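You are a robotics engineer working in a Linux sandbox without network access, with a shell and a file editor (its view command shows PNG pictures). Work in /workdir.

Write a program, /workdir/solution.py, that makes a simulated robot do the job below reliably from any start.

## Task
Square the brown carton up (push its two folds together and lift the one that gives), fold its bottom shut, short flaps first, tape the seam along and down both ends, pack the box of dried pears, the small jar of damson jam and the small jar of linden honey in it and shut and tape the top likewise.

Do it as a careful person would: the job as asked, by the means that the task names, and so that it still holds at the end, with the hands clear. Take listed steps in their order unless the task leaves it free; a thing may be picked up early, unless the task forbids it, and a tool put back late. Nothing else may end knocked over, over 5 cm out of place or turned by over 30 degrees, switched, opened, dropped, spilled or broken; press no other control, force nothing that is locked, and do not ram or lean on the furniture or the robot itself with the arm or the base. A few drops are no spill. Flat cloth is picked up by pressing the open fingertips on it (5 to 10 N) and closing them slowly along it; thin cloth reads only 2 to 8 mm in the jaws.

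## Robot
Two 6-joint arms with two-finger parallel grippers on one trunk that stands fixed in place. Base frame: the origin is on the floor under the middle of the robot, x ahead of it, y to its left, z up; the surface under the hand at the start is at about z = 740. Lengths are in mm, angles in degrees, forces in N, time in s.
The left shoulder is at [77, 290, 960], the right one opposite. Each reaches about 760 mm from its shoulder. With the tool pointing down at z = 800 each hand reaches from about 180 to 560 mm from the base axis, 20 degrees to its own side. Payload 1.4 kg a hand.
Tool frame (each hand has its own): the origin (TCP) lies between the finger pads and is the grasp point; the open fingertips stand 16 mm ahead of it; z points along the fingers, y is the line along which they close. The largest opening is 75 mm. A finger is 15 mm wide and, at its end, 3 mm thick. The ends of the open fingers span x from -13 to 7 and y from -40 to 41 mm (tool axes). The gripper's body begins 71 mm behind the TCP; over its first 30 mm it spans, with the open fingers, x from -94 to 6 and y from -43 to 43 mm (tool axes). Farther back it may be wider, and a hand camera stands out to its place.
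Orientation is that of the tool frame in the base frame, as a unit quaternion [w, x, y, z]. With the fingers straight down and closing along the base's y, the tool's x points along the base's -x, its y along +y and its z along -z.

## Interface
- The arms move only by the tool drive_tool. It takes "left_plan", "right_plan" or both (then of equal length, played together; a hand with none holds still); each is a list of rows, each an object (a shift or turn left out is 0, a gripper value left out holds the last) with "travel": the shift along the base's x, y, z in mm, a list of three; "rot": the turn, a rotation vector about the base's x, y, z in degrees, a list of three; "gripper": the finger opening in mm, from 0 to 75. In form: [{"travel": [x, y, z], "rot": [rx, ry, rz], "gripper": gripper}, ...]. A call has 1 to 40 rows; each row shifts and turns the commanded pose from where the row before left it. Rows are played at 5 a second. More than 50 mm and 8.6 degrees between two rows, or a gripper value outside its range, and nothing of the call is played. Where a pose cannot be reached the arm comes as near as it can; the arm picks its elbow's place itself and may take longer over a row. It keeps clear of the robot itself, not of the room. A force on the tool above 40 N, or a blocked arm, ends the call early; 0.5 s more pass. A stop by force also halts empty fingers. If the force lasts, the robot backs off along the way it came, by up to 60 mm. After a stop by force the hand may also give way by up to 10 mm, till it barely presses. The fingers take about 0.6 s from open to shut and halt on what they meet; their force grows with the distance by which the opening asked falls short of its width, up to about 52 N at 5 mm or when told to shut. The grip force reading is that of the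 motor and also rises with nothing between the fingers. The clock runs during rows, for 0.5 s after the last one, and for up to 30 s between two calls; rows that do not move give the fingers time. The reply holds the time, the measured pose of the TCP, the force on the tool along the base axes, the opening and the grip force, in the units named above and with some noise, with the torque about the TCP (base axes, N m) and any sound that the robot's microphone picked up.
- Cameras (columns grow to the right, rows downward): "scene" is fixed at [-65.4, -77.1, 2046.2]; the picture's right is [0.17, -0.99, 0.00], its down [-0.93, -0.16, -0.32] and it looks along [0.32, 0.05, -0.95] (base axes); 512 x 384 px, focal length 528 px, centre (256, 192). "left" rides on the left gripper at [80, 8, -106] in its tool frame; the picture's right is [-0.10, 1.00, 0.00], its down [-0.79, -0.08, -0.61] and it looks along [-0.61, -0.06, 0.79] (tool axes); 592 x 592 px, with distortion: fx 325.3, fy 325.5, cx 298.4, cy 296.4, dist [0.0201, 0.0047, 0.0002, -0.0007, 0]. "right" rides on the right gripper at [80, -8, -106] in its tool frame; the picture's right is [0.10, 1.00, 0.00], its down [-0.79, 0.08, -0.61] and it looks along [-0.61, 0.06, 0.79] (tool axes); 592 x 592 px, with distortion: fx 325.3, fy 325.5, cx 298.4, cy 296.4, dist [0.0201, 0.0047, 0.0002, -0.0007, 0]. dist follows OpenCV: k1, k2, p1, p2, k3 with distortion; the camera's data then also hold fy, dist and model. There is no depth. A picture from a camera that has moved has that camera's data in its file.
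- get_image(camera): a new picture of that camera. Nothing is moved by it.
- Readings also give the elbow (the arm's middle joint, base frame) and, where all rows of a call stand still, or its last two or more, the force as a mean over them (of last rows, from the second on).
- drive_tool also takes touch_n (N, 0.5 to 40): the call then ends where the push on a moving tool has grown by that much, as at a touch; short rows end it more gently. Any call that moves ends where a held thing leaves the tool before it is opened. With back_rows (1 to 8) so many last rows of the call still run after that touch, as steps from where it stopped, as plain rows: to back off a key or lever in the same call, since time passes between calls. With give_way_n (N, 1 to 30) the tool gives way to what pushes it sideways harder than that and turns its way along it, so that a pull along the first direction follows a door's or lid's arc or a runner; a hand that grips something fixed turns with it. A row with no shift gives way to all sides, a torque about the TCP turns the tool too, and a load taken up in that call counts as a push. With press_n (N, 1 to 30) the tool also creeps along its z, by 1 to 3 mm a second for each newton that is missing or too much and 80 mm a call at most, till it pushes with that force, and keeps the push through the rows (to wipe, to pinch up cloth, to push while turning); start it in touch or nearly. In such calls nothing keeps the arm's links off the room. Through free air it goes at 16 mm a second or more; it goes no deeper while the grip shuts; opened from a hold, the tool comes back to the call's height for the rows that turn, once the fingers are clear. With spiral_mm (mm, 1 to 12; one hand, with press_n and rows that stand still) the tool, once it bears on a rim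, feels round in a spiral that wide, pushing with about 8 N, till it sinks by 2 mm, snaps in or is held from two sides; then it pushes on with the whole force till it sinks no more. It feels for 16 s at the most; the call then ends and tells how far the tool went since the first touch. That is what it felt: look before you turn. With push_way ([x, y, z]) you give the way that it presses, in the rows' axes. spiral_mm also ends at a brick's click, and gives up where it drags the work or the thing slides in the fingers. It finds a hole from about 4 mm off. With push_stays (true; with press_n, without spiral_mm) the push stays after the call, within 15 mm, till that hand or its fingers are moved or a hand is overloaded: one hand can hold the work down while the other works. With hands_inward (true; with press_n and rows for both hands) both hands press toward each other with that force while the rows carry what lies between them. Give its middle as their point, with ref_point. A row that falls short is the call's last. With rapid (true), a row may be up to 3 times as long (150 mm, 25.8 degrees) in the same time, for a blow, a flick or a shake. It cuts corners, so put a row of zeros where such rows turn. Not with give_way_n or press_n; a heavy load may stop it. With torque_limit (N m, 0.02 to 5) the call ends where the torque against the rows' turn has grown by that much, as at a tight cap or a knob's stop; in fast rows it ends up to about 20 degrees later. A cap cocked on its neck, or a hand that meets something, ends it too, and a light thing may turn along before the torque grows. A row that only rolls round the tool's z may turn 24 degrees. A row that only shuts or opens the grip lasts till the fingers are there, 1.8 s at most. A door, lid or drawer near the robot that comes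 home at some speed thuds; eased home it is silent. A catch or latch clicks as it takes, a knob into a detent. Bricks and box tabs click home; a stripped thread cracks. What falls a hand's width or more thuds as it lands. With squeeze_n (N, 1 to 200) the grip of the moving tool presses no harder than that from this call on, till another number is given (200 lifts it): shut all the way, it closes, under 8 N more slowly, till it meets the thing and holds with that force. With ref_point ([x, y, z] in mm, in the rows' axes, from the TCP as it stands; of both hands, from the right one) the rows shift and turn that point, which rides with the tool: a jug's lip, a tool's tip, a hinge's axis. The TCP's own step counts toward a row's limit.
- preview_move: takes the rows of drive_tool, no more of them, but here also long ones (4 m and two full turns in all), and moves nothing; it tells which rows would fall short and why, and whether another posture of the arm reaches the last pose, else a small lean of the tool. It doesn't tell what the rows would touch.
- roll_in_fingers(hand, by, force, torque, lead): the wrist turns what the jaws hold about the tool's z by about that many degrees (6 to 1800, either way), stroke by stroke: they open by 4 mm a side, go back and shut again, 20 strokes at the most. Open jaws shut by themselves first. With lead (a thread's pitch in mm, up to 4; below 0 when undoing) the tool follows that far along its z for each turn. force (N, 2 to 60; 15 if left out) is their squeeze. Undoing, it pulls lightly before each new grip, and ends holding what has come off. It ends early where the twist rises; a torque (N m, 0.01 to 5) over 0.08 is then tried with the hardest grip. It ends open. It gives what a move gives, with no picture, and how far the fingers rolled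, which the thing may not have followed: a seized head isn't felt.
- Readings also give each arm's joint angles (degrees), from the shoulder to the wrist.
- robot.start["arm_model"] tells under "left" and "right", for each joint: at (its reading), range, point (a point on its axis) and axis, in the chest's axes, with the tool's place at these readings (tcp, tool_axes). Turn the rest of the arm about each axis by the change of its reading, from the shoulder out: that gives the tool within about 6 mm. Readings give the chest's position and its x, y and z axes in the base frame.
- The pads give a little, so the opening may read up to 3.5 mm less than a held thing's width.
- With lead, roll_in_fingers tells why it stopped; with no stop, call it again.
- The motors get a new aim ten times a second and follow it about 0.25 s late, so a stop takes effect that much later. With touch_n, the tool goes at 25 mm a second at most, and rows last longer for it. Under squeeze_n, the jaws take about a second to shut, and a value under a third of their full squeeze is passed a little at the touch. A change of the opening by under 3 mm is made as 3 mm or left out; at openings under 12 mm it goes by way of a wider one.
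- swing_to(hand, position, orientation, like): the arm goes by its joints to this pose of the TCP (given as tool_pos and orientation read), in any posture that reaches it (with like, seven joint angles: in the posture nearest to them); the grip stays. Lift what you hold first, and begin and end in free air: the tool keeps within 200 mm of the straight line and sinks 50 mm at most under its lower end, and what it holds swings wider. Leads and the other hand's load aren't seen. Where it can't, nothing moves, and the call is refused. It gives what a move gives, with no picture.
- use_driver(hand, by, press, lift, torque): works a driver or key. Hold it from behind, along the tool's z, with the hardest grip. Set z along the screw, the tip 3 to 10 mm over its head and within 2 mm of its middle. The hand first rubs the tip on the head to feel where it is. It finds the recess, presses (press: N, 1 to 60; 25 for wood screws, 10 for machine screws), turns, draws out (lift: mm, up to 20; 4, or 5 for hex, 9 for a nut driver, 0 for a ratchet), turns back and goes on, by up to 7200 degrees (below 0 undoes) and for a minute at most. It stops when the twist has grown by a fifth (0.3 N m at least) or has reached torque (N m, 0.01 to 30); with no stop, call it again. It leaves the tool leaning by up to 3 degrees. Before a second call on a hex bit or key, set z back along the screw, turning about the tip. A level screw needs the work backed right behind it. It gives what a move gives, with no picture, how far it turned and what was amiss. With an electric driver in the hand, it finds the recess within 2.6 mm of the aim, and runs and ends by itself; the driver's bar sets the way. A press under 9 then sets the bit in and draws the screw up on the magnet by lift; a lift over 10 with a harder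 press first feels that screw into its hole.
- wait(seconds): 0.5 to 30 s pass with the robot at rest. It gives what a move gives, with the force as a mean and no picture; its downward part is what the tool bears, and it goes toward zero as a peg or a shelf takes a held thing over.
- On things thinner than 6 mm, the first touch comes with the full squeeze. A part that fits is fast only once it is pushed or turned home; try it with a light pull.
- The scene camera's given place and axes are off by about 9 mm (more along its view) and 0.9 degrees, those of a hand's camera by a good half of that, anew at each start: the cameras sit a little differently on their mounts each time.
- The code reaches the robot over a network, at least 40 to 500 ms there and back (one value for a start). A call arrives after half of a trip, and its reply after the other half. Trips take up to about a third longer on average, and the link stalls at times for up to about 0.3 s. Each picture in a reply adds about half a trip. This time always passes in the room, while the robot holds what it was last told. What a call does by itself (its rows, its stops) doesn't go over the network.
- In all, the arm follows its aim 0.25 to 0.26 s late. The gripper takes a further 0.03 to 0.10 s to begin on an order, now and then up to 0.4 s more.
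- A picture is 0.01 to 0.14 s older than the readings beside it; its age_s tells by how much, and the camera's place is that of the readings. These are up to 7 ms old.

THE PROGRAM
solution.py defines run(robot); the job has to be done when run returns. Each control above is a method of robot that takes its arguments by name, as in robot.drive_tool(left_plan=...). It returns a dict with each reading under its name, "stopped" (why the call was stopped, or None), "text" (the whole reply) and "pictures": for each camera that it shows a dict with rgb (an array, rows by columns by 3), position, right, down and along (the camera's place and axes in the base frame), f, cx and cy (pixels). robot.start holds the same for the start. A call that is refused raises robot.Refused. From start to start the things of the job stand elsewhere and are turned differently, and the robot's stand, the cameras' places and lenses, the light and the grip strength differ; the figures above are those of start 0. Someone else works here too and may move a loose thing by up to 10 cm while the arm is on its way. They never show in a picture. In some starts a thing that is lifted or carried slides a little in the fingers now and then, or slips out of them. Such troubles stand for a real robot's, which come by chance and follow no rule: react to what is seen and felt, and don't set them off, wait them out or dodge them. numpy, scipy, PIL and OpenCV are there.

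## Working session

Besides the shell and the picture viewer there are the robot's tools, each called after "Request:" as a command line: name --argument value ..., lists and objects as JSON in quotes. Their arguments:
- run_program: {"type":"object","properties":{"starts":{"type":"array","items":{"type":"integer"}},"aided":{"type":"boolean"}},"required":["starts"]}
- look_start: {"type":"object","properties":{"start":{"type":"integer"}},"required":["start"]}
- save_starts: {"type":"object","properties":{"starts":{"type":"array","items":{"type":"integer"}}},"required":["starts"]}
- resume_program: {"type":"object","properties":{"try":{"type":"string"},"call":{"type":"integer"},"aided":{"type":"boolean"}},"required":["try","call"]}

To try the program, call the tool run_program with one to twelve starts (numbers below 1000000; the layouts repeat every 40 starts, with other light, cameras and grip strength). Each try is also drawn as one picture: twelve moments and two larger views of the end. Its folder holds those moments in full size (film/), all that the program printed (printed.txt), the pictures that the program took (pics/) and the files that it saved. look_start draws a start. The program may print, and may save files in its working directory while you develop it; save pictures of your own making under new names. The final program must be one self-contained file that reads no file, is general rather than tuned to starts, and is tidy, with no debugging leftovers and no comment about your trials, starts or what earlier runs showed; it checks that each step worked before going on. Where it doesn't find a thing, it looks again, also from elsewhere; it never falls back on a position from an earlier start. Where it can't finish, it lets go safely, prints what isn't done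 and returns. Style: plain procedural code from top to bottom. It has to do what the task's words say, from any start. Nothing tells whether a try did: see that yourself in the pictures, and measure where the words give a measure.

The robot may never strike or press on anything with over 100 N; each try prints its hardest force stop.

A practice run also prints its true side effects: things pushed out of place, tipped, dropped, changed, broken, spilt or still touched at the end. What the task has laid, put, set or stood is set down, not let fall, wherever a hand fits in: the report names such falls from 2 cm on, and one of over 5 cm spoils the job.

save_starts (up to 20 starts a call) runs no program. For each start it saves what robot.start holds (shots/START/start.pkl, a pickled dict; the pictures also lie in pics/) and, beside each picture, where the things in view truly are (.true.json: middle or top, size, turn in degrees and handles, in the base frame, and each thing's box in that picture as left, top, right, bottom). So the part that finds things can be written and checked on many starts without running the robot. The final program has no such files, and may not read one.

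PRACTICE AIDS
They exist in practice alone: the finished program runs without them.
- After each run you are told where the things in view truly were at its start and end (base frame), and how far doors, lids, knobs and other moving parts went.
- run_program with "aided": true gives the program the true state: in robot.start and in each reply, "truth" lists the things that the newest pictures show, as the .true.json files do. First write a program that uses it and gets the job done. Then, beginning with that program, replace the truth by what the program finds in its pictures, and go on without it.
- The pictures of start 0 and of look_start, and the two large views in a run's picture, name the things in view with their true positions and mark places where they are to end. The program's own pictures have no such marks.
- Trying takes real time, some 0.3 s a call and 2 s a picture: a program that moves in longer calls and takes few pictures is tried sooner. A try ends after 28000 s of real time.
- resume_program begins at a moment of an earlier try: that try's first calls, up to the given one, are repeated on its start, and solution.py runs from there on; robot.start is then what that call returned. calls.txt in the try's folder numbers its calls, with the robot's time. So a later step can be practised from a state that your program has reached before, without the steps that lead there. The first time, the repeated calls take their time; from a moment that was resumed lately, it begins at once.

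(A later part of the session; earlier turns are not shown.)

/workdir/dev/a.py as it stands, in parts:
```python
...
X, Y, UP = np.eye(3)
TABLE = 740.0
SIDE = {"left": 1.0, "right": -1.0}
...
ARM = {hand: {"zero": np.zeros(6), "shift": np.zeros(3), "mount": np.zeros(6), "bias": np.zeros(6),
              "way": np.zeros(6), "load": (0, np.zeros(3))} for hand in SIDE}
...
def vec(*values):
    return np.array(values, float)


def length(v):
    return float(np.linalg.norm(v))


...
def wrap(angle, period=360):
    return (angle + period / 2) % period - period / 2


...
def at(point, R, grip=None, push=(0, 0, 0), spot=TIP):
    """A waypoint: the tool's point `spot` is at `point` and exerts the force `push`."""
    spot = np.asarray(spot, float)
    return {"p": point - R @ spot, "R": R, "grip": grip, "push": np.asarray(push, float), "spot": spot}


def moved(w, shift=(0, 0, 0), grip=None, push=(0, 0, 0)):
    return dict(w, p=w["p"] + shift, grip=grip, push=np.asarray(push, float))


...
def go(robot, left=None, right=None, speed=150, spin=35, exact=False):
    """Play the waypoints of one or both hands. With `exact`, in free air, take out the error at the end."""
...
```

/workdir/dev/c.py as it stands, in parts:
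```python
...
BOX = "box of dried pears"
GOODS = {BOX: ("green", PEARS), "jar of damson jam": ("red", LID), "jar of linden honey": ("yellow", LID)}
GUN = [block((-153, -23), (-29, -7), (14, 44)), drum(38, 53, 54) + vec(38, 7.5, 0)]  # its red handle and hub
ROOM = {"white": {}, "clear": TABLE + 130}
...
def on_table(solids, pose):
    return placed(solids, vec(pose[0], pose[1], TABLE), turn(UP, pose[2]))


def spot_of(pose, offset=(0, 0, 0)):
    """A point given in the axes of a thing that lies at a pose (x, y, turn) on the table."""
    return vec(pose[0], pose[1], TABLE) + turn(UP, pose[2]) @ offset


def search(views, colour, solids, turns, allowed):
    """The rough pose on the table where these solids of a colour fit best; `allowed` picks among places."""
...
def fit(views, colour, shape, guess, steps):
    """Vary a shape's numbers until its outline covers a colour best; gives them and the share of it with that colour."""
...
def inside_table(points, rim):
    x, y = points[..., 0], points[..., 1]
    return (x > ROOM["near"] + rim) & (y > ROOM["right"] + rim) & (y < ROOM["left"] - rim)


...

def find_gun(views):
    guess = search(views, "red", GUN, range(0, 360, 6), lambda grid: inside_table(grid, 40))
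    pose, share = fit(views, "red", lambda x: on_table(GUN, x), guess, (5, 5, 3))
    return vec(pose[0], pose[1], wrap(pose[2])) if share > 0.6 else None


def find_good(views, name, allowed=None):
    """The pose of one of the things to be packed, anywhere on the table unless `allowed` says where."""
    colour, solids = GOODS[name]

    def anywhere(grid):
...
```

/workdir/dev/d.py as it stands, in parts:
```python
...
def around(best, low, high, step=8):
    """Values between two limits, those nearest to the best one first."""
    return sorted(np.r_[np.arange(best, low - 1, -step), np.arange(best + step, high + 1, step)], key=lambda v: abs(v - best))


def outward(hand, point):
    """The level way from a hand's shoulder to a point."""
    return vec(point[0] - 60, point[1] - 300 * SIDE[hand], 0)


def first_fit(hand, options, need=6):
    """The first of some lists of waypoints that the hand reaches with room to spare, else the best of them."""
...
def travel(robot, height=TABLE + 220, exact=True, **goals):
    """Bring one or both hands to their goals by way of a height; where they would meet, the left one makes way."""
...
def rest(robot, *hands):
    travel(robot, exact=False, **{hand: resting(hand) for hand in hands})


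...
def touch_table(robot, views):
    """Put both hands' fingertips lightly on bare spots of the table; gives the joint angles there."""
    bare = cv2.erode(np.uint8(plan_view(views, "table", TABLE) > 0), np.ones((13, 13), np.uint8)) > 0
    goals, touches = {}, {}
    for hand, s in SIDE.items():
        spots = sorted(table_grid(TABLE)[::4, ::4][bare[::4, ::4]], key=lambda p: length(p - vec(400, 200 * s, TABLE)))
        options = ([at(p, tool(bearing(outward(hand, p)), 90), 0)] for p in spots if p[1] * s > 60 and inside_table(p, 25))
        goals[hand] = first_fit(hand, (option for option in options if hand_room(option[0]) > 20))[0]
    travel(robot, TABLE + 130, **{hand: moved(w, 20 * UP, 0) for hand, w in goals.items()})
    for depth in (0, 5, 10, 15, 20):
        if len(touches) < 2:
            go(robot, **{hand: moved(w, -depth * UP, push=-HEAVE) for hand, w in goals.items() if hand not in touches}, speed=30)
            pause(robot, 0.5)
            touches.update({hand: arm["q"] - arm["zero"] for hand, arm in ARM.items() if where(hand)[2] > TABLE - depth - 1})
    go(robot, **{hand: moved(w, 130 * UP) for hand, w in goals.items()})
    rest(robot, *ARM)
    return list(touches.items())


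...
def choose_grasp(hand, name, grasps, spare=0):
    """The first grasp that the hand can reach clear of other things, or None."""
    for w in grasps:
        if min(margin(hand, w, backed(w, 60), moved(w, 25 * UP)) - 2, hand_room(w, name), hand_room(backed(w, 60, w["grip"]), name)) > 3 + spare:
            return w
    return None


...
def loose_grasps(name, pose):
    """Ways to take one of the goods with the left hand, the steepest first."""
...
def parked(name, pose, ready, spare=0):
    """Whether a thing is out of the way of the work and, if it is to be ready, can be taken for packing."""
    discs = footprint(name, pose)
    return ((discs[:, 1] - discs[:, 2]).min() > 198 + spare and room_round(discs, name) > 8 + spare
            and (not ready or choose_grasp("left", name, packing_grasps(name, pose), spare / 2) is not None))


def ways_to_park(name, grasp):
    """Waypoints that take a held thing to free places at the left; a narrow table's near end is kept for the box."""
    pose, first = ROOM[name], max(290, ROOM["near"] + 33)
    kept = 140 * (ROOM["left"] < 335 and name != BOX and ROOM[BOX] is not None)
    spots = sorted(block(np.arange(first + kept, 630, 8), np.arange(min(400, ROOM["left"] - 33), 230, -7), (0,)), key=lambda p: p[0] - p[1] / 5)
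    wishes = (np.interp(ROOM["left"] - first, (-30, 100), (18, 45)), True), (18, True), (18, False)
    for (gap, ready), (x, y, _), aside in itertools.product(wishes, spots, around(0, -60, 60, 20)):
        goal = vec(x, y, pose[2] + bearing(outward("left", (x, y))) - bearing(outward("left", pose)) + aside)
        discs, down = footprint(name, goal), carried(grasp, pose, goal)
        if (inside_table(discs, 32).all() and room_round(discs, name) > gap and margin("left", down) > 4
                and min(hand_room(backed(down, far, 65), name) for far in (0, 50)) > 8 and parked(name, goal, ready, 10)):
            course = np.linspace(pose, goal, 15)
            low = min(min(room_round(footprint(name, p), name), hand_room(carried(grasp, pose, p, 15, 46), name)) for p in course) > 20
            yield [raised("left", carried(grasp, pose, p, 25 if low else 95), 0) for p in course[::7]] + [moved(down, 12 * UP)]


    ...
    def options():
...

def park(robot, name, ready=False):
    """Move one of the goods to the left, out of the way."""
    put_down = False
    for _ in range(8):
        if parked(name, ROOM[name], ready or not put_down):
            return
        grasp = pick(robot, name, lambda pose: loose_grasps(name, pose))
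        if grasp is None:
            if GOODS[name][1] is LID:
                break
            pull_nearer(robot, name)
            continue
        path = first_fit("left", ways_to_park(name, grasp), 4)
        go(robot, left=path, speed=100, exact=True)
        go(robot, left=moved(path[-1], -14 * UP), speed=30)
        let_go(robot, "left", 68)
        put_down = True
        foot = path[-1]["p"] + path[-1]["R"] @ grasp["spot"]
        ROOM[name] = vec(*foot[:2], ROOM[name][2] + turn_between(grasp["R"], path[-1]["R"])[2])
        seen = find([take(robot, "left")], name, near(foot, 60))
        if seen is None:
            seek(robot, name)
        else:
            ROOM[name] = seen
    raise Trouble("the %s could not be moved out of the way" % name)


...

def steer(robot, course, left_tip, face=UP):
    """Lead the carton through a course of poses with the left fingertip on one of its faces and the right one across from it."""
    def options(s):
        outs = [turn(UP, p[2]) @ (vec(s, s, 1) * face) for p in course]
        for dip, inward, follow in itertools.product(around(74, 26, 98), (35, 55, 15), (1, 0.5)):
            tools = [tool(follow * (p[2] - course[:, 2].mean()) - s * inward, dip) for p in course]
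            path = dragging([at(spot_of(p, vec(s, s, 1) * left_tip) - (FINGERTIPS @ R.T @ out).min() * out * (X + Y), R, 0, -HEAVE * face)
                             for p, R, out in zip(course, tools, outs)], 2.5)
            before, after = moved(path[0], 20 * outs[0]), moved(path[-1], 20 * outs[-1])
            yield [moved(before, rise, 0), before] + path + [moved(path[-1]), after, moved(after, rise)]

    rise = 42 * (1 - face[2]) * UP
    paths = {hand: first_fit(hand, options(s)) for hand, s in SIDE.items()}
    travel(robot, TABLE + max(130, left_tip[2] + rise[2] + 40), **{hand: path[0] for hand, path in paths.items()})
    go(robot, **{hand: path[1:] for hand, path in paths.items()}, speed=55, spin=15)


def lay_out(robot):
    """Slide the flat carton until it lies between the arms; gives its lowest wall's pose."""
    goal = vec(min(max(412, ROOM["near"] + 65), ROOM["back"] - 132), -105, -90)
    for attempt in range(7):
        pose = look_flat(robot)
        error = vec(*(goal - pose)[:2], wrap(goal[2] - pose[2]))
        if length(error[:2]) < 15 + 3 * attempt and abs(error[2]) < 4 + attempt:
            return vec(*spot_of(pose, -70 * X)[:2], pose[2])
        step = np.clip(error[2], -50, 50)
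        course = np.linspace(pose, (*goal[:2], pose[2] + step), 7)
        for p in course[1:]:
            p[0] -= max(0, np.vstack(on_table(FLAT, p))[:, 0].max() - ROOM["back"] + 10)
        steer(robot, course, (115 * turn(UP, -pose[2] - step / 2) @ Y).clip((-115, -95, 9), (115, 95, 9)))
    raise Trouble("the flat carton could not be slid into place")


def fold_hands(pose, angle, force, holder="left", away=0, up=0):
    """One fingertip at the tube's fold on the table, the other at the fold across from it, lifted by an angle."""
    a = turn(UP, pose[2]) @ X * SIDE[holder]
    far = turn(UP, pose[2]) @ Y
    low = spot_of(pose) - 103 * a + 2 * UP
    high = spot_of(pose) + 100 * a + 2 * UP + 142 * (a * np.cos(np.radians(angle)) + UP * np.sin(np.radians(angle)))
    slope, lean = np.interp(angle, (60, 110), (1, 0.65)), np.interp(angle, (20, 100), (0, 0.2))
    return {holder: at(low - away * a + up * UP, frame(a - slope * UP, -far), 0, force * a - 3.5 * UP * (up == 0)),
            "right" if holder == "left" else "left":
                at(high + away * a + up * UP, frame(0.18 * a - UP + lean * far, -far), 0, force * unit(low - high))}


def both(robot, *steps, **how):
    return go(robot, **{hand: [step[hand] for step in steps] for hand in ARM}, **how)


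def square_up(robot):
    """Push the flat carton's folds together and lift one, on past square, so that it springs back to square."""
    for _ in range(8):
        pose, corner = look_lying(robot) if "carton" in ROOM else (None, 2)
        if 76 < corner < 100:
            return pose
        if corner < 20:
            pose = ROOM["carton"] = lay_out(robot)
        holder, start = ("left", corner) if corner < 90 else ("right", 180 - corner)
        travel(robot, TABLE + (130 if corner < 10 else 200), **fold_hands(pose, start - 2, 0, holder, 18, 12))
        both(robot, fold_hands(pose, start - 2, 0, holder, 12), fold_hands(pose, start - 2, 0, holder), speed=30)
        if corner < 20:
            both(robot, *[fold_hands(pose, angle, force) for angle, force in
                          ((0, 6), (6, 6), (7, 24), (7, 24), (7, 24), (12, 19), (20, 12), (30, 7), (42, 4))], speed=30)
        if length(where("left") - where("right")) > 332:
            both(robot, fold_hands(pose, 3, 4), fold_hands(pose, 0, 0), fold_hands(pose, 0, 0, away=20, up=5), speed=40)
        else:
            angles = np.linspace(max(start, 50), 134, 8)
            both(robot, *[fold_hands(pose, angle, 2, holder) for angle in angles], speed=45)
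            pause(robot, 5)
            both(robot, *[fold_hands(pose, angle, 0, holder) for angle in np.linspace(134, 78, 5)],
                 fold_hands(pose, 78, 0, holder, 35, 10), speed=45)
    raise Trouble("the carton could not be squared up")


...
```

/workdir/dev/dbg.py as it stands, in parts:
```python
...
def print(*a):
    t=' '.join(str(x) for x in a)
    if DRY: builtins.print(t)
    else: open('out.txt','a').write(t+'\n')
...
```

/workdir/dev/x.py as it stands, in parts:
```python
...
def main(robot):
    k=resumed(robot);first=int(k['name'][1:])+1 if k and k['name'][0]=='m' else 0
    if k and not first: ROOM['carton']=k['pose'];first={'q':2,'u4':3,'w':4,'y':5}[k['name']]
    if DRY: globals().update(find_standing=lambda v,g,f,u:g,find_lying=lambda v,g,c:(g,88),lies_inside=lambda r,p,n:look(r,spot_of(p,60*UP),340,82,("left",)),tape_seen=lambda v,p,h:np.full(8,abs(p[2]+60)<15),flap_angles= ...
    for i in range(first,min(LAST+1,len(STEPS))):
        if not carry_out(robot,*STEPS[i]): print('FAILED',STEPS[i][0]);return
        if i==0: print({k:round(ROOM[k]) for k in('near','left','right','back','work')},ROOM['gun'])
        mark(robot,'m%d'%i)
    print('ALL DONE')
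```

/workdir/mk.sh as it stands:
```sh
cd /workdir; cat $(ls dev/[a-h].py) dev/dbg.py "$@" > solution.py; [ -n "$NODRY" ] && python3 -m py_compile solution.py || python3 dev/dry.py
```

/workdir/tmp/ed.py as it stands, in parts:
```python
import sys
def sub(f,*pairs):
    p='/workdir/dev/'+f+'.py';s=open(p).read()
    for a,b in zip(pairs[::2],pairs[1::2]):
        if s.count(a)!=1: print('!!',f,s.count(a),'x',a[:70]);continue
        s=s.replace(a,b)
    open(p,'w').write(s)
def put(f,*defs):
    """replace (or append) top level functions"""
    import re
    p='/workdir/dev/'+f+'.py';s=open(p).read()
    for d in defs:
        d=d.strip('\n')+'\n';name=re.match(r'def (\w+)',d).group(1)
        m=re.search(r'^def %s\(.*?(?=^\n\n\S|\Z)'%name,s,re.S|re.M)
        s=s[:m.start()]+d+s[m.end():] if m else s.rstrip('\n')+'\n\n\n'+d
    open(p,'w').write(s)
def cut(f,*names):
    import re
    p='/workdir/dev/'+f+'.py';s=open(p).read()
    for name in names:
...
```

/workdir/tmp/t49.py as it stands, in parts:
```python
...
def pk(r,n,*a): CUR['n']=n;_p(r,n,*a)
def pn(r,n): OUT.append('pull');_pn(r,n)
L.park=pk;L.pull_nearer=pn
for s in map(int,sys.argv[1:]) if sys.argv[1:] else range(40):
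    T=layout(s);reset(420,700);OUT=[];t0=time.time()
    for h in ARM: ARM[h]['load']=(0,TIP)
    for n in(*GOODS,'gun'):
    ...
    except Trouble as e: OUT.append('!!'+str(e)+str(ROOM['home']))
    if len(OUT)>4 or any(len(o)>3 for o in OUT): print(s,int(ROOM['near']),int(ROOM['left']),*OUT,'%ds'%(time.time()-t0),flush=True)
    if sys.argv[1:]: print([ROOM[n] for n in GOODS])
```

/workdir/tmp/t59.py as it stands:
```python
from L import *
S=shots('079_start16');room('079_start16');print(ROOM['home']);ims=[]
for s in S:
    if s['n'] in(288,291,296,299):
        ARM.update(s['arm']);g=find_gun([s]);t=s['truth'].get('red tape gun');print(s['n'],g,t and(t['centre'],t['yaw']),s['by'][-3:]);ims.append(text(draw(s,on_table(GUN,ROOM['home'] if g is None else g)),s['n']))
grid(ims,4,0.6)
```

View /workdir/tmp/m.png

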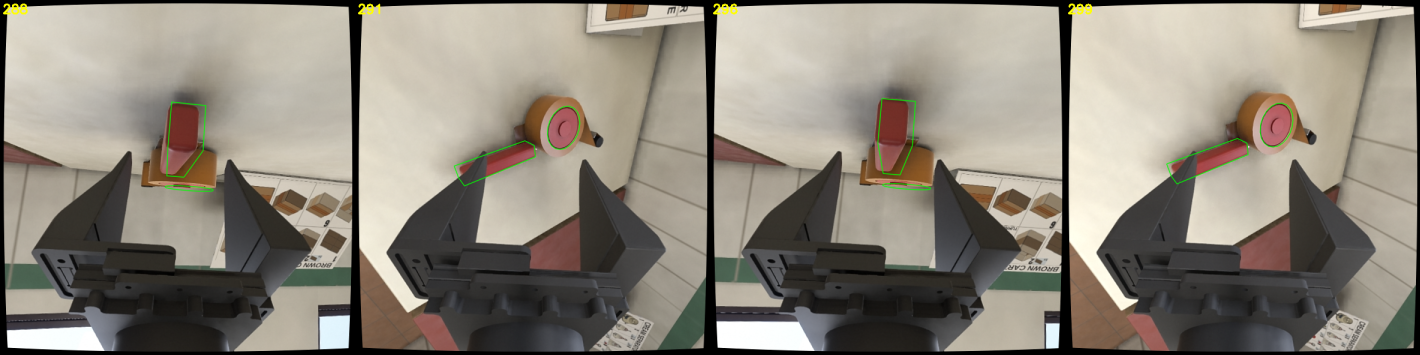

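```bash
cd /workdir/tmp && cat > e1.py <<'E'
from ed import *
put('c','''
def find_gun(views):
    """The pose of the lying gun: where its colour is best matched, else where it was last seen if it is seen there."""
    for guess in (search(views, "red", GUN, range(0, 360, 6), lambda grid: inside_table(grid, 40)), ROOM.get("gun")):
        if guess is not None:
            pose, share = fit(views, "red", lambda x: on_table(GUN, x), guess, (5, 5, 3))
            if share > 0.6:
                return vec(pose[0], pose[1], wrap(pose[2]))
    return None
''')
sub('d','''    go(robot, **{hand: moved(w, 130 * UP) for hand, w in goals.items()})''','''    go(robot, **{hand: moved(w, 20 * UP) for hand, w in goals.items()})''',
'''def steer(robot, course, left_tip, face=UP):''','''def steer(robot, course, left_tip, face=UP, hands=tuple(ARM)):''',
'around(74, 26, 98), (35, 55, 15)','around(74, 58, 98), (35, 55, 15)',
'''first_fit(hand, options(s)) for hand, s in SIDE.items()}
    travel(robot, TABLE + max''','''first_fit(hand, options(SIDE[hand])) for hand in hands}
    travel(robot, TABLE + max''',
'''        step = np.clip(error[2], -50, 50)
''','''        if length(outward("left", pose)) > 660:
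            rest(robot, "left")
            steer(robot, np.linspace(pose, (*goal[:2], pose[2]), 7), 9 * UP, hands=("right",))
            continue
        step = np.clip(error[2], -50, 50)
''',
'holder="left", away=0, up=0):','holder="left", away=0, up=0, back=0):','at(low - away * a + up * UP','at(low - back * a + up * UP',
'''        travel(robot, TABLE + (130 if corner < 10 else 200), **fold_hands(pose, start - 2, 0, holder, 18, 12))
        both(robot, fold_hands(pose, start - 2, 0, holder, 12), fold_hands(pose, start - 2, 0, holder), speed=30)
''','''        pose = vec(*spot_of(pose, -10 * SIDE[holder] * X)[:2], pose[2])
        travel(robot, TABLE + (130 if corner < 10 else 200), **fold_hands(pose, start - 2, 0, holder, 28, 12))
        both(robot, fold_hands(pose, start - 2, 0, holder, 22), fold_hands(pose, start - 2, 0, holder, -3), speed=30)
''','away=20, up=5)','away=20, up=5, back=20)','holder, 35, 10), speed=45)','holder, 35, 10, 35), speed=45)',
'''def park(robot, name, ready=False):
    """Move one of the goods to the left, out of the way."""
    put_down = False
    for _ in range(8):
        if parked(name, ROOM[name], ready or not put_down):
            return
''','''def park(robot, name, ready=False):
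    """Move one of the goods to the left, out of the way."""
    put_down = False
    for _ in range(8):
        if parked(name, ROOM[name], ready or not put_down) and (put_down or not hinders_box(name, ROOM[name])):
            return
''',
'''def ways_to_park(name, grasp):''','''def hinders_box(name, pose):
    """Whether a jar would stand close to the box while that cannot be taken where it is."""
    box = ROOM[BOX]
    return name != BOX and box is not None and length((pose - box)[:2]) < 175 and choose_grasp("left", BOX, loose_grasps(BOX, box)) is None


def ways_to_park(name, grasp):''',
'''parked(name, goal, ready, 10)):''','''parked(name, goal, ready, 10)
                and not (gap > 18 and hinders_box(name, goal))):''')
s=open('t49.py').read()
s=s.replace("def pn(r,n): OUT.append('pull');_pn(r,n)","def pn(r,n): OUT.append('pull');a=ROOM[n];_pn(r,n);ROOM[n]=a+(ROOM[n]-a)*rg.uniform(.7,1)+rg.normal(0,(5,5,8))")
s=s.replace("for s in map(int,sys.argv[1:]) if sys.argv[1:] else range(40):\n","for s in map(int,sys.argv[1:]) if sys.argv[1:] else range(40):\n    rg=np.random.default_rng(s);S=s;s%=40\n").replace("    if sys.argv[1:]: print([ROOM[n] for n in GOODS])\n","").replace("if len(OUT)>4 or any(len(o)>3 for o in OUT): print(s,","if len(OUT)>4 or any(len(o)>3 for o in OUT): print(S,")
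open('t49.py','w').write(s)
E
python3 e1.py; python3 t59.py; timeout 560 python3 t49.py
```

```text
[ 654.8 -626.4    7.4]
288 [ 659.5 -636.     5. ] ([658.0, -640.0, 769.0], 4.0) ['tape', 'move_gun', 'pick']
291 [ 653.4 -633.     4. ] ([658.0, -640.0, 769.0], 4.0) ['pick', 'seek', 'look']
296 [ 655.5 -629.2    7.9] ([658.0, -640.0, 769.0], 4.0) ['tape', 'move_gun', 'pick']
299 [ 654.5 -633.1    3.8] ([658.0, -640.0, 769.0], 4.0) ['pick', 'seek', 'look']
1 350 420 ney pull pull ars jam / 0s
3 156 400 ars jam ney / ars 1s
4 340 356 ney jam pull pull ars / 0s
5 266 304 ney jam pull ars / 0s
14 272 408 ney jam pull pull ars / 0s
16 350 312 jam ney pull ars / ney 4s
18 344 428 jam ney pull pull / 0s
19 176 384 ney jam pull ars / 0s
22 280 452 jam ney pull pull ars / 0s
28 235 396 jam pull ars / 0s
31 263 392 jam ney pull ars / 0s
32 240 360 ney jam pull ars / 0s
37 167 437 ney jam pull ars / 0s
```

```bash
cd /workdir && M=m1 ./mk.sh dev/x.py | tail -3
```

```text
202 stand_up line 1189 square_up line 1145 lay_out line 1106 look_flat line 1073 L e0,4,0 F0,0,0 g75 R e5,2,2 F-1,0,-1 g75 
dry left [ -9. -17. 107.  34.  82. -31.] [  8.  -6. 137.  68.  91.  -2.] t=31
dry right [-30. -30. 105.  59.  72. -53.] [  0. -12. 138.  80.  92.   0.] t=31
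```

```bash
cd /workdir && sed -i "s/if DRY: globals().update(find_standing/if DRY: FP=[vec(412,-105,-90),vec(420,-120,-128),vec(535,-315,-128)];globals().update(find_flat=lambda v:FP.pop() if FP[1:] else FP[0],find_standing/" dev/x.py; M=m1 ./mk.sh dev/x.py | grep -E "Trouble|DONE|dry|FAILED"
```

```text
ALL DONE
dry left [ -9. -17.  43. -67.  16. -90.] [ 52.  61. 148.  87. 112.  96.] t=964
dry right [-46. -25.  40. -63.  11. -96.] [ 76.  67. 144.  85. 145.  97.] t=964
```

Request:
run_program --starts '[56,62,45,81,2,3,44,6,7,9,10,12]' --aided false

```text
start 56: the program ran to its end; ended at 2016 s after 1036 calls; force stops 0; side effects: none; picture: runs/080_start56/film.png
truly, at the start (base frame, mm): box of dried pears middle [673.0, 39.0, 770.0], turned -23.0 degrees; brown carton inside top [541.0, -253.0, 813.0], turned -128.0 degrees; small jar of damson jam middle [499.0, -45.0, 776.0], turned 69.0 degrees; small jar of linden honey middle [589.0, -78.0, 776.0], turned -34.0 degrees; brown carton back bottom flap middle [422.0, -338.0, 751.0], turned to 0.0 degrees (shut 90.0, open 0.0); brown carton right bottom flap middle [406.0, -364.0, 744.0], turned to -0.0 degrees (shut 90.0, open 0.0); brown carton back wall middle [490.0, -391.0, 751.0], turned to 178.0 degrees (shut 90.0, open 0.0); brown carton front bottom flap middle [508.0, -228.0, 742.0], turned to 0.0 degrees (shut 90.0, open 0.0); brown carton left bottom flap middle [529.0, -206.0, 748.0], turned to 0.0 degrees (shut 90.0, open 0.0); brown carton left wall middle [594.0, -257.0, 748.0], turned to 2.0 degrees (shut 90.0, open 0.0); brown carton back top flap middle [558.0, -444.0, 751.0], turned to 0.0 degrees (shut 90.0, open 0.0)
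truly, at the end (base frame, mm): brown carton middle [488.0, -39.0, 792.0], turned -57.0 degrees; brown carton back top flap middle [401.0, -103.0, 843.0], turned to 90.3 degrees (shut 90.0, open 0.0); brown carton back wall middle [371.0, -123.0, 792.0], turned to 92.7 degrees (shut 90.0, open 0.0); brown carton right top flap middle [465.0, -137.0, 839.0], turned to 89.9 degrees (shut 90.0, open 0.0); brown carton right wall middle [486.0, -166.0, 792.0], turned to 87.3 degrees (shut 90.0, open 0.0); brown carton front top flap middle [458.0, -58.0, 843.0], turned to 90.3 degrees (shut 90.0, open 0.0); brown carton back bottom flap middle [401.0, -103.0, 742.0], turned to 90.0 degrees (shut 90.0, open 0.0); brown carton left top flap middle [394.0, -25.0, 839.0], turned to 89.9 degrees (shut 90.0, open 0.0); brown carton left wall middle [373.0, 4.0, 792.0], turned to 87.3 degrees (shut 90.0, open 0.0)
truly, parts that move: brown carton back bottom flap turns from 90 (shut) to 0 (open) degrees: 0 at the start, -2.9 to 90.3 on the way, 90 at the end; brown carton right bottom flap turns from 90 (shut) to 0 (open) degrees: -0 at the start, -0 to 106.4 on the way, 89.7 at the end; brown carton back wall turns from 90 (shut) to 0 (open) degrees: 178 at the start, 45 to 178 on the way, 92.7 at the end; brown carton front bottom flap turns from 90 (shut) to 0 (open) degrees: 0 at the start, -1.5 to 90.3 on the way, 90 at the end; brown carton left bottom flap turns from 90 (shut) to 0 (open) degrees: 0 at the start, -0.4 to 115.7 on the way, 89.7 at the end; brown carton left wall turns from 90 (shut) to 0 (open) degrees: 2 at the start, 2 to 135 on the way, 87.3 at the end; brown carton back top flap turns from 90 (shut) to 0 (open) degrees: 0 at the start, -1.3 to 90.3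 on the way, 90.3 at the end; brown carton front top flap turns from 90 (shut) to 0 (open) degrees: 0 at the start, -1.5 to 90.3 on the way, 90.3 at the end

start 62: the program ran to its end; ended at 1822 s after 942 calls; force stops 0; side effects: none; picture: runs/080_start62/film.png
truly, at the start (base frame, mm): brown carton middle [487.0, -115.0, 742.0], turned -79.0 degrees; box of dried pears middle [614.0, 164.0, 770.0], turned -97.0 degrees; brown carton inside top [443.0, -124.0, 813.0], turned -79.0 degrees; small jar of damson jam middle [405.0, 133.0, 776.0], turned 2.0 degrees; small jar of linden honey middle [483.0, 239.0, 776.0], turned -126.0 degrees; brown carton left bottom flap middle [400.0, -101.0, 748.0], turned to 0.0 degrees (shut 90.0, open 0.0); brown carton front bottom flap middle [402.0, -132.0, 742.0], turned to 0.0 degrees (shut 90.0, open 0.0); brown carton left wall middle [481.0, -86.0, 748.0], turned to 2.0 degrees (shut 90.0, open 0.0); brown carton back bottom flap middle [429.0, -269.0, 751.0], turned to 0.0 degrees (shut 90.0, open 0.0); brown carton back wall middle [514.0, -252.0, 751.0], turned to 178.0 degrees (shut 90.0, open 0.0); brown carton left top flap middle [562.0, -70.0, 748.0], turned to 0.0 degrees (shut 90.0, open 0.0); brown carton front top flap middle [572.0, -98.0, 742.0], turned to 0.0 degrees (shut 90.0, open 0.0); folded green t-shirt middle [427.0, 740.0, 771.0], turned -89.0 degrees; brown carton back top flap middle [599.0, -236.0, 751.0], turned to 0.0 degrees (shut 90.0, open 0.0); folded blue t-shirt middle [430.0, 745.0, 750.0], turned -91.0 degrees
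truly, at the end (base frame, mm): brown carton middle [478.0, -32.0, 792.0], turned -55.0 degrees; brown carton back top flap middle [393.0, -99.0, 843.0], turned to 89.9 degrees (shut 90.0, open 0.0); brown carton right top flap middle [458.0, -131.0, 839.0], turned to 89.9 degrees (shut 90.0, open 0.0); brown carton back wall middle [364.0, -119.0, 792.0], turned to 92.4 degrees (shut 90.0, open 0.0); brown carton right wall middle [479.0, -159.0, 792.0], turned to 87.6 degrees (shut 90.0, open 0.0); red tape gun middle [483.0, -510.0, 769.0], turned 22.0 degrees; brown carton front top flap middle [449.0, -52.0, 843.0], turned to 90.3 degrees (shut 90.0, open 0.0); brown carton back bottom flap middle [393.0, -99.0, 742.0], turned to 90.0 degrees (shut 90.0, open 0.0); brown carton left top flap middle [384.0, -21.0, 839.0], turned to 89.9 degrees (shut 90.0, open 0.0); brown carton left wall middle [362.0, 8.0, 792.0], turned to 87.6 degrees (shut 90.0, open 0.0)
truly, parts that move: brown carton left bottom flap turns from 90 (shut) to 0 (open) degrees: 0 at the start, -1.2 to 114.6 on the way, 89.7 at the end; brown carton front bottom flap turns from 90 (shut) to 0 (open) degrees: 0 at the start, -1.6 to 90.3 on the way, 90 at the end; brown carton left wall turns from 90 (shut) to 0 (open) degrees: 2 at the start, 2 to 135 on the way, 87.6 at the end; brown carton back bottom flap turns from 90 (shut) to 0 (open) degrees: 0 at the start, -6 to 90.3 on the way, 90 at the end; brown carton back wall turns from 90 (shut) to 0 (open) degrees: 178 at the start, 45 to 178 on the way, 92.4 at the end; brown carton left top flap turns from 90 (shut) to 0 (open) degrees: 0 at the start, 0 to 102.5 on the way, 89.9 at the end; brown carton front top flap turns from 90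 (shut) to 0 (open) degrees: 0 at the start, -2.9 to 90.3 on the way, 90.3 at the end; brown carton back top flap turns from 90 (shut) to 0 (open) degrees: 0 at the start, -1 to 90.3 on the way, 89.9 at the end

start 45: the program ran to its end; ended at 1281 s after 533 calls; force stops 0; side effects: none; picture: runs/080_start45/film.png
truly, at the start (base frame, mm): brown carton middle [378.0, -231.0, 742.0], turned -99.0 degrees; box of dried pears middle [614.0, 19.0, 770.0], turned 104.0 degrees; brown carton inside top [334.0, -224.0, 813.0], turned -99.0 degrees; small jar of damson jam middle [474.0, -70.0, 776.0], turned 139.0 degrees; small jar of linden honey middle [370.0, 62.0, 776.0], turned 175.0 degrees; brown carton left bottom flap middle [302.0, -188.0, 748.0], turned to 0.0 degrees (shut 90.0, open 0.0); brown carton front bottom flap middle [293.0, -217.0, 742.0], turned to 0.0 degrees (shut 90.0, open 0.0); brown carton left wall middle [383.0, -201.0, 748.0], turned to 2.0 degrees (shut 90.0, open 0.0); brown carton back bottom flap middle [270.0, -355.0, 751.0], turned to 0.0 degrees (shut 90.0, open 0.0); brown carton back wall middle [355.0, -369.0, 751.0], turned to 178.0 degrees (shut 90.0, open 0.0); brown carton left top flap middle [464.0, -215.0, 748.0], turned to 0.0 degrees (shut 90.0, open 0.0); brown carton front top flap middle [463.0, -245.0, 742.0], turned to 0.0 degrees (shut 90.0, open 0.0); folded green t-shirt middle [427.0, 590.0, 771.0], turned -89.0 degrees; brown carton back top flap middle [440.0, -383.0, 751.0], turned to 0.0 degrees (shut 90.0, open 0.0); folded blue t-shirt middle [430.0, 594.0, 750.0], turned -91.0 degrees
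truly, at the end (base frame, mm): brown carton middle [483.0, -35.0, 861.0], turned 127.0 degrees; brown carton inside top [426.0, -78.0, 906.0], turned 127.0 degrees; brown carton back wall middle [365.0, -117.0, 861.0], turned to 92.5 degrees (shut 90.0, open 0.0); brown carton back bottom flap middle [393.0, -96.0, 912.0], turned to 90.3 degrees (shut 90.0, open 0.0); brown carton left bottom flap middle [465.0, -128.0, 908.0], turned to 90.0 degrees (shut 90.0, open 0.0); brown carton left wall middle [485.0, -157.0, 861.0], turned to 87.5 degrees (shut 90.0, open 0.0); brown carton back top flap middle [365.0, -117.0, 775.0], turned to 0.4 degrees (shut 90.0, open 0.0); red tape gun middle [456.0, -506.0, 769.0], turned 29.0 degrees; brown carton front bottom flap middle [454.0, -56.0, 912.0], turned to 90.2 degrees (shut 90.0, open 0.0); brown carton right bottom flap middle [383.0, -24.0, 908.0], turned to 90.0 degrees (shut 90.0, open 0.0); brown carton left top flap middle [485.0, -157.0, 779.0], turned to 1.2 degrees (shut 90.0, open 0.0); brown carton right wall middle [362.0, 5.0, 861.0], turned to 87.5 degrees (shut 90.0, open 0.0); brown carton right top flap middle [362.0, 5.0, 779.0], turned to 0.0 degrees (shut 90.0, open 0.0); brown carton front top flap middle [482.0, -35.0, 775.0], turned to 0.9 degrees (shut 90.0, open 0.0)
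truly, parts that move: brown carton left bottom flap turns from 90 (shut) to 0 (open) degrees: 0 at the start, -0.6 to 113.2 on the way, 90 at the end; brown carton front bottom flap turns from 90 (shut) to 0 (open) degrees: 0 at the start, -1.1 to 90.3 on the way, 90.2 at the end; brown carton left wall turns from 90 (shut) to 0 (open) degrees: 2 at the start, 2 to 135 on the way, 87.5 at the end; brown carton back bottom flap turns from 90 (shut) to 0 (open) degrees: 0 at the start, -7.5 to 90.3 on the way, 90.3 at the end; brown carton back wall turns from 90 (shut) to 0 (open) degrees: 178 at the start, 45 to 178 on the way, 92.5 at the end; brown carton left top flap turns from 90 (shut) to 0 (open) degrees: 0 at the start, 0 to 3.4 on the way, 1.2 at the end; brown carton front top flap turns from 90 (shut) to 0 (open) degrees: 0 at the start, -0.3 to 3.4 on the way, 0.9 at the end; brown carton back top flap turns from 90 (shut) to 0 (open) degrees: 0 at the start, -0.7 to 3 on the way, 0.4 at the end

start 81: the program ran to its end; ended at 850 s after 437 calls; force stops 0; side effects: none; picture: runs/080_start81/film.png
truly, at the start (base frame, mm): brown carton middle [446.0, -31.0, 742.0], turned -75.0 degrees; box of dried pears middle [648.0, 197.0, 770.0], turned -98.0 degrees; brown carton inside top [403.0, -43.0, 813.0], turned -75.0 degrees; small jar of damson jam middle [620.0, 29.0, 776.0], turned 70.0 degrees; small jar of linden honey middle [533.0, 219.0, 776.0], turned -125.0 degrees; brown carton front bottom flap middle [363.0, -54.0, 742.0], turned to 0.0 degrees (shut 90.0, open 0.0); brown carton left bottom flap middle [359.0, -24.0, 748.0], turned to 0.0 degrees (shut 90.0, open 0.0); brown carton back bottom flap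 middle [399.0, -189.0, 751.0], turned to 0.0 degrees (shut 90.0, open 0.0); brown carton left wall middle [438.0, -2.0, 748.0], turned to 2.0 degrees (shut 90.0, open 0.0); brown carton back wall middle [483.0, -166.0, 751.0], turned to 178.0 degrees (shut 90.0, open 0.0); brown carton left top flap middle [518.0, 19.0, 748.0], turned to 0.0 degrees (shut 90.0, open 0.0); brown carton front top flap middle [529.0, -9.0, 742.0], turned to 0.0 degrees (shut 90.0, open 0.0); brown carton back top flap middle [566.0, -144.0, 751.0], turned to 0.0 degrees (shut 90.0, open 0.0)
truly, at the end (base frame, mm): brown carton middle [433.0, -24.0, 861.0], turned 157.0 degrees; box of dried pears middle [352.0, 264.0, 770.0], turned -139.0 degrees; brown carton inside top [405.0, -90.0, 906.0], turned 157.0 degrees; small jar of damson jam middle [450.0, 385.0, 776.0], turned 109.0 degrees; small jar of linden honey middle [330.0, 377.0, 776.0], turned -99.0 degrees; brown carton back wall middle [372.0, -154.0, 861.0], turned to 92.6 degrees (shut 90.0, open 0.0); brown carton back bottom flap middle [386.0, -121.0, 912.0], turned to 90.2 degrees (shut 90.0, open 0.0); red tape gun middle [430.0, -451.0, 769.0], turned 54.0 degrees; brown carton right bottom flap middle [341.0, -64.0, 908.0], turned to 89.9 degrees (shut 90.0, open 0.0); brown carton back top flap middle [372.0, -153.0, 775.0], turned to 1.2 degrees (shut 90.0, open 0.0); brown carton left bottom flap middle [464.0, -113.0, 908.0], turned to 89.9 degrees (shut 90.0, open 0.0); brown carton right wall middle [309.0, -49.0, 861.0], turned to 87.4 degrees (shut 90.0, open 0.0); brown carton front bottom flap middle [419.0, -57.0, 912.0], turned to 90.2 degrees (shut 90.0, open 0.0); brown carton left wall middle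 [496.0, -128.0, 861.0], turned to 87.4 degrees (shut 90.0, open 0.0); brown carton right top flap middle [309.0, -49.0, 779.0], turned to -0.0 degrees (shut 90.0, open 0.0); brown carton left top flap middle [496.0, -128.0, 779.0], turned to 1.3 degrees (shut 90.0, open 0.0)
truly, parts that move: brown carton front bottom flap turns from 90 (shut) to 0 (open) degrees: 0 at the start, -1.5 to 90.3 on the way, 90.2 at the end; brown carton left bottom flap turns from 90 (shut) to 0 (open) degrees: 0 at the start, -1.3 to 117 on the way, 89.9 at the end; brown carton back bottom flap turns from 90 (shut) to 0 (open) degrees: 0 at the start, -5.2 to 90.3 on the way, 90.2 at the end; brown carton left wall turns from 90 (shut) to 0 (open) degrees: 2 at the start, 2 to 135 on the way, 87.4 at the end; brown carton back wall turns from 90 (shut) to 0 (open) degrees: 178 at the start, 45 to 178 on the way, 92.6 at the end; brown carton left top flap turns from 90 (shut) to 0 (open) degrees: 0 at the start, 0 to 2.2 on the way, 1.3 at the end; brown carton front top flap turns from 90 (shut) to 0 (open) degrees: 0 at the start, -0.5 to 3.2 on the way, -0.2 at the end; brown carton back top flap turns from 90 (shut) to 0 (open) degrees: 0 at the start, -1.1 to 2.2 on the way, 1.2 at the end

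start 2: the program ran to its end; ended at 777 s after 408 calls; force stops 0; side effects: none; picture: runs/080_start2/film.png
truly, at the start (base frame, mm): brown carton middle [303.0, -167.0, 742.0], turned -74.0 degrees; box of dried pears middle [481.0, 174.0, 770.0], turned -117.0 degrees; brown carton inside top [260.0, -180.0, 813.0], turned -74.0 degrees; small jar of damson jam middle [334.0, 103.0, 776.0], turned -139.0 degrees; small jar of linden honey middle [562.0, -18.0, 776.0], turned -33.0 degrees; brown carton back wall middle [342.0, -301.0, 751.0], turned to 178.0 degrees (shut 90.0, open 0.0); brown carton back top flap middle [425.0, -277.0, 751.0], turned to 0.0 degrees (shut 90.0, open 0.0); brown carton front top flap middle [386.0, -143.0, 742.0], turned to 0.0 degrees (shut 90.0, open 0.0); brown carton left wall middle [295.0, -138.0, 748.0], turned to 2.0 degrees (shut 90.0, open 0.0); brown carton left top flap middle [374.0, -115.0, 748.0], turned to 0.0 degrees (shut 90.0, open 0.0); brown carton back bottom flap middle [259.0, -326.0, 751.0], turned to 0.0 degrees (shut 90.0, open 0.0); brown carton front bottom flap middle [220.0, -191.0, 742.0], turned to 0.0 degrees (shut 90.0, open 0.0); brown carton left bottom flap middle [216.0, -161.0, 748.0], turned to 0.0 degrees (shut 90.0, open 0.0); folded green t-shirt middle [377.0, 690.0, 771.0], turned -89.0 degrees; folded blue t-shirt middle [380.0, 694.0, 750.0], turned -91.0 degrees; red tape gun middle [418.0, -563.0, 769.0], turned 21.0 degrees
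truly, at the end (base frame, mm): brown carton middle [355.0, -115.0, 861.0], turned -53.0 degrees; box of dried pears middle [316.0, 268.0, 770.0], turned -148.0 degrees; brown carton inside top [412.0, -71.0, 906.0], turned -53.0 degrees; brown carton front bottom flap middle [384.0, -93.0, 912.0], turned to 90.3 degrees (shut 90.0, open 0.0); brown carton right bottom flap middle [456.0, -126.0, 908.0], turned to 90.0 degrees (shut 90.0, open 0.0); brown carton right wall middle [476.0, -155.0, 861.0], turned to 87.3 degrees (shut 90.0, open 0.0); brown carton front top flap middle [356.0, -115.0, 775.0], turned to 0.3 degrees (shut 90.0, open 0.0); brown carton back bottom flap middle [445.0, -55.0, 912.0], turned to 90.3 degrees (shut 90.0, open 0.0); brown carton right top flap middle [476.0, -155.0, 779.0], turned to -0.0 degrees (shut 90.0, open 0.0); brown carton left bottom flap middle [373.0, -22.0, 908.0], turned to 90.0 degrees (shut 90.0, open 0.0); brown carton left wall middle [353.0, 7.0, 861.0], turned to 87.3 degrees (shut 90.0, open 0.0); brown carton back wall middle [473.0, -33.0, 861.0], turned to 92.7 degrees (shut 90.0, open 0.0); brown carton left top flap middle [353.0, 6.0, 779.0], turned to 1.2 degrees (shut 90.0, open 0.0); brown carton back top flap middle [472.0, -34.0, 775.0], turned to 1.7 degrees (shut 90.0, open 0.0); red tape gun middle [644.0, -303.0, 767.0], turned 89.0 degrees
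truly, parts that move: brown carton back wall turns from 90 (shut) to 0 (open) degrees: 178 at the start, 45.4 to 178 on the way, 92.7 at the end; brown carton back top flap turns from 90 (shut) to 0 (open) degrees: 0 at the start, -1 to 3.2 on the way, 1.7 at the end; brown carton front top flap turns from 90 (shut) to 0 (open) degrees: 0 at the start, -1 to 2.3 on the way, 0.3 at the end; brown carton left wall turns from 90 (shut) to 0 (open) degrees: 2 at the start, 2 to 134.6 on the way, 87.3 at the end; brown carton left top flap turns from 90 (shut) to 0 (open) degrees: 0 at the start, 0 to 3.9 on the way, 1.2 at the end; brown carton back bottom flap turns from 90 (shut) to 0 (open) degrees: 0 at the start, -5 to 90.3 on the way, 90.3 at the end; brown carton front bottom flap turns from 90 (shut) to 0 (open) degrees: 0 at the start, -2.9 to 90.3 on the way, 90.3 at the end; brown carton left bottom flap turns from 90 (shut) to 0 (open) degrees: 0 at the start, -0.8 to 115.3 on the way, 90 at the end

start 3: the program ran to its end; ended at 856 s after 435 calls; force stops 0; side effects: none; picture: runs/080_start3/film.png
truly, at the start (base frame, mm): brown carton middle [350.0, -147.0, 742.0], turned -71.0 degrees; box of dried pears middle [268.0, 94.0, 770.0], turned -90.0 degrees; brown carton inside top [308.0, -162.0, 813.0], turned -71.0 degrees; small jar of damson jam middle [443.0, 121.0, 776.0], turned -108.0 degrees; small jar of linden honey middle [417.0, 27.0, 776.0], turned 139.0 degrees; brown carton back wall middle [396.0, -279.0, 751.0], turned to 178.0 degrees (shut 90.0, open 0.0); brown carton left wall middle [340.0, -118.0, 748.0], turned to 2.0 degrees (shut 90.0, open 0.0); brown carton front bottom flap middle [268.0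, -175.0, 742.0], turned to 0.0 degrees (shut 90.0, open 0.0); brown carton left bottom flap middle [262.0, -146.0, 748.0], turned to 0.0 degrees (shut 90.0, open 0.0); brown carton back bottom flap middle [315.0, -307.0, 751.0], turned to 0.0 degrees (shut 90.0, open 0.0); brown carton front top flap middle [431.0, -118.0, 742.0], turned to 0.0 degrees (shut 90.0, open 0.0); brown carton left top flap middle [418.0, -91.0, 748.0], turned to 0.0 degrees (shut 90.0, open 0.0); brown carton back top flap middle [478.0, -250.0, 751.0], turned to 0.0 degrees (shut 90.0, open 0.0); folded green t-shirt middle [377.0, 690.0, 771.0], turned -89.0 degrees; folded blue t-shirt middle [380.0, 694.0, 750.0], turned -91.0 degrees; red tape gun middle [401.0, -527.0, 769.0], turned 16.0 degrees
truly, at the end (base frame, mm): brown carton middle [478.0, -24.0, 861.0], turned 126.0 degrees; box of dried pears middle [292.0, 403.0, 770.0], turned -62.0 degrees; brown carton inside top [420.0, -66.0, 906.0], turned 126.0 degrees; small jar of damson jam middle [297.0, 264.0, 776.0], turned -131.0 degrees; small jar of linden honey middle [389.0, 311.0, 776.0], turned 180.0 degrees; brown carton back wall middle [359.0, -104.0, 861.0], turned to 92.7 degrees (shut 90.0, open 0.0); brown carton back bottom flap middle [387.0, -82.0, 912.0], turned to 89.7 degrees (shut 90.0, open 0.0); brown carton left bottom flap middle [459.0, -116.0, 908.0], turned to 89.9 degrees (shut 90.0, open 0.0); brown carton left wall middle [478.0, -146.0, 861.0], turned to 87.3 degrees (shut 90.0, open 0.0); brown carton back top flap middle [359.0, -103.0, 775.0], turned to 0.7 degrees (shut 90.0, open 0.0); brown carton left top flap middle [478.0, -145.0, 779.0], turned to 2.3 degrees (shut 90.0, open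 0.0); brown carton front bottom flap middle [449.0, -45.0, 912.0], turned to 90.2 degrees (shut 90.0, open 0.0); brown carton right bottom flap middle [378.0, -11.0, 908.0], turned to 89.9 degrees (shut 90.0, open 0.0); brown carton right wall middle [358.0, 18.0, 861.0], turned to 87.3 degrees (shut 90.0, open 0.0); red tape gun middle [551.0, -143.0, 769.0], turned -133.0 degrees; brown carton right top flap middle [358.0, 18.0, 779.0], turned to 0.1 degrees (shut 90.0, open 0.0)
truly, parts that move: brown carton back wall turns from 90 (shut) to 0 (open) degrees: 178 at the start, 45 to 178 on the way, 92.7 at the end; brown carton left wall turns from 90 (shut) to 0 (open) degrees: 2 at the start, 2 to 135 on the way, 87.3 at the end; brown carton front bottom flap turns from 90 (shut) to 0 (open) degrees: 0 at the start, -2.5 to 90.3 on the way, 90.2 at the end; brown carton left bottom flap turns from 90 (shut) to 0 (open) degrees: 0 at the start, -0.1 to 115.4 on the way, 89.9 at the end; brown carton back bottom flap turns from 90 (shut) to 0 (open) degrees: 0 at the start, -6.9 to 90.3 on the way, 89.7 at the end; brown carton front top flap turns from 90 (shut) to 0 (open) degrees: 0 at the start, -0.8 to 3.6 on the way, -0.1 at the end; brown carton left top flap turns from 90 (shut) to 0 (open) degrees: 0 at the start, 0 to 2.3 on the way, 2.3 at the end; brown carton back top flap turns from 90 (shut) to 0 (open) degrees: 0 at the start, -0.6 to 2.7 on the way, 0.7 at the end

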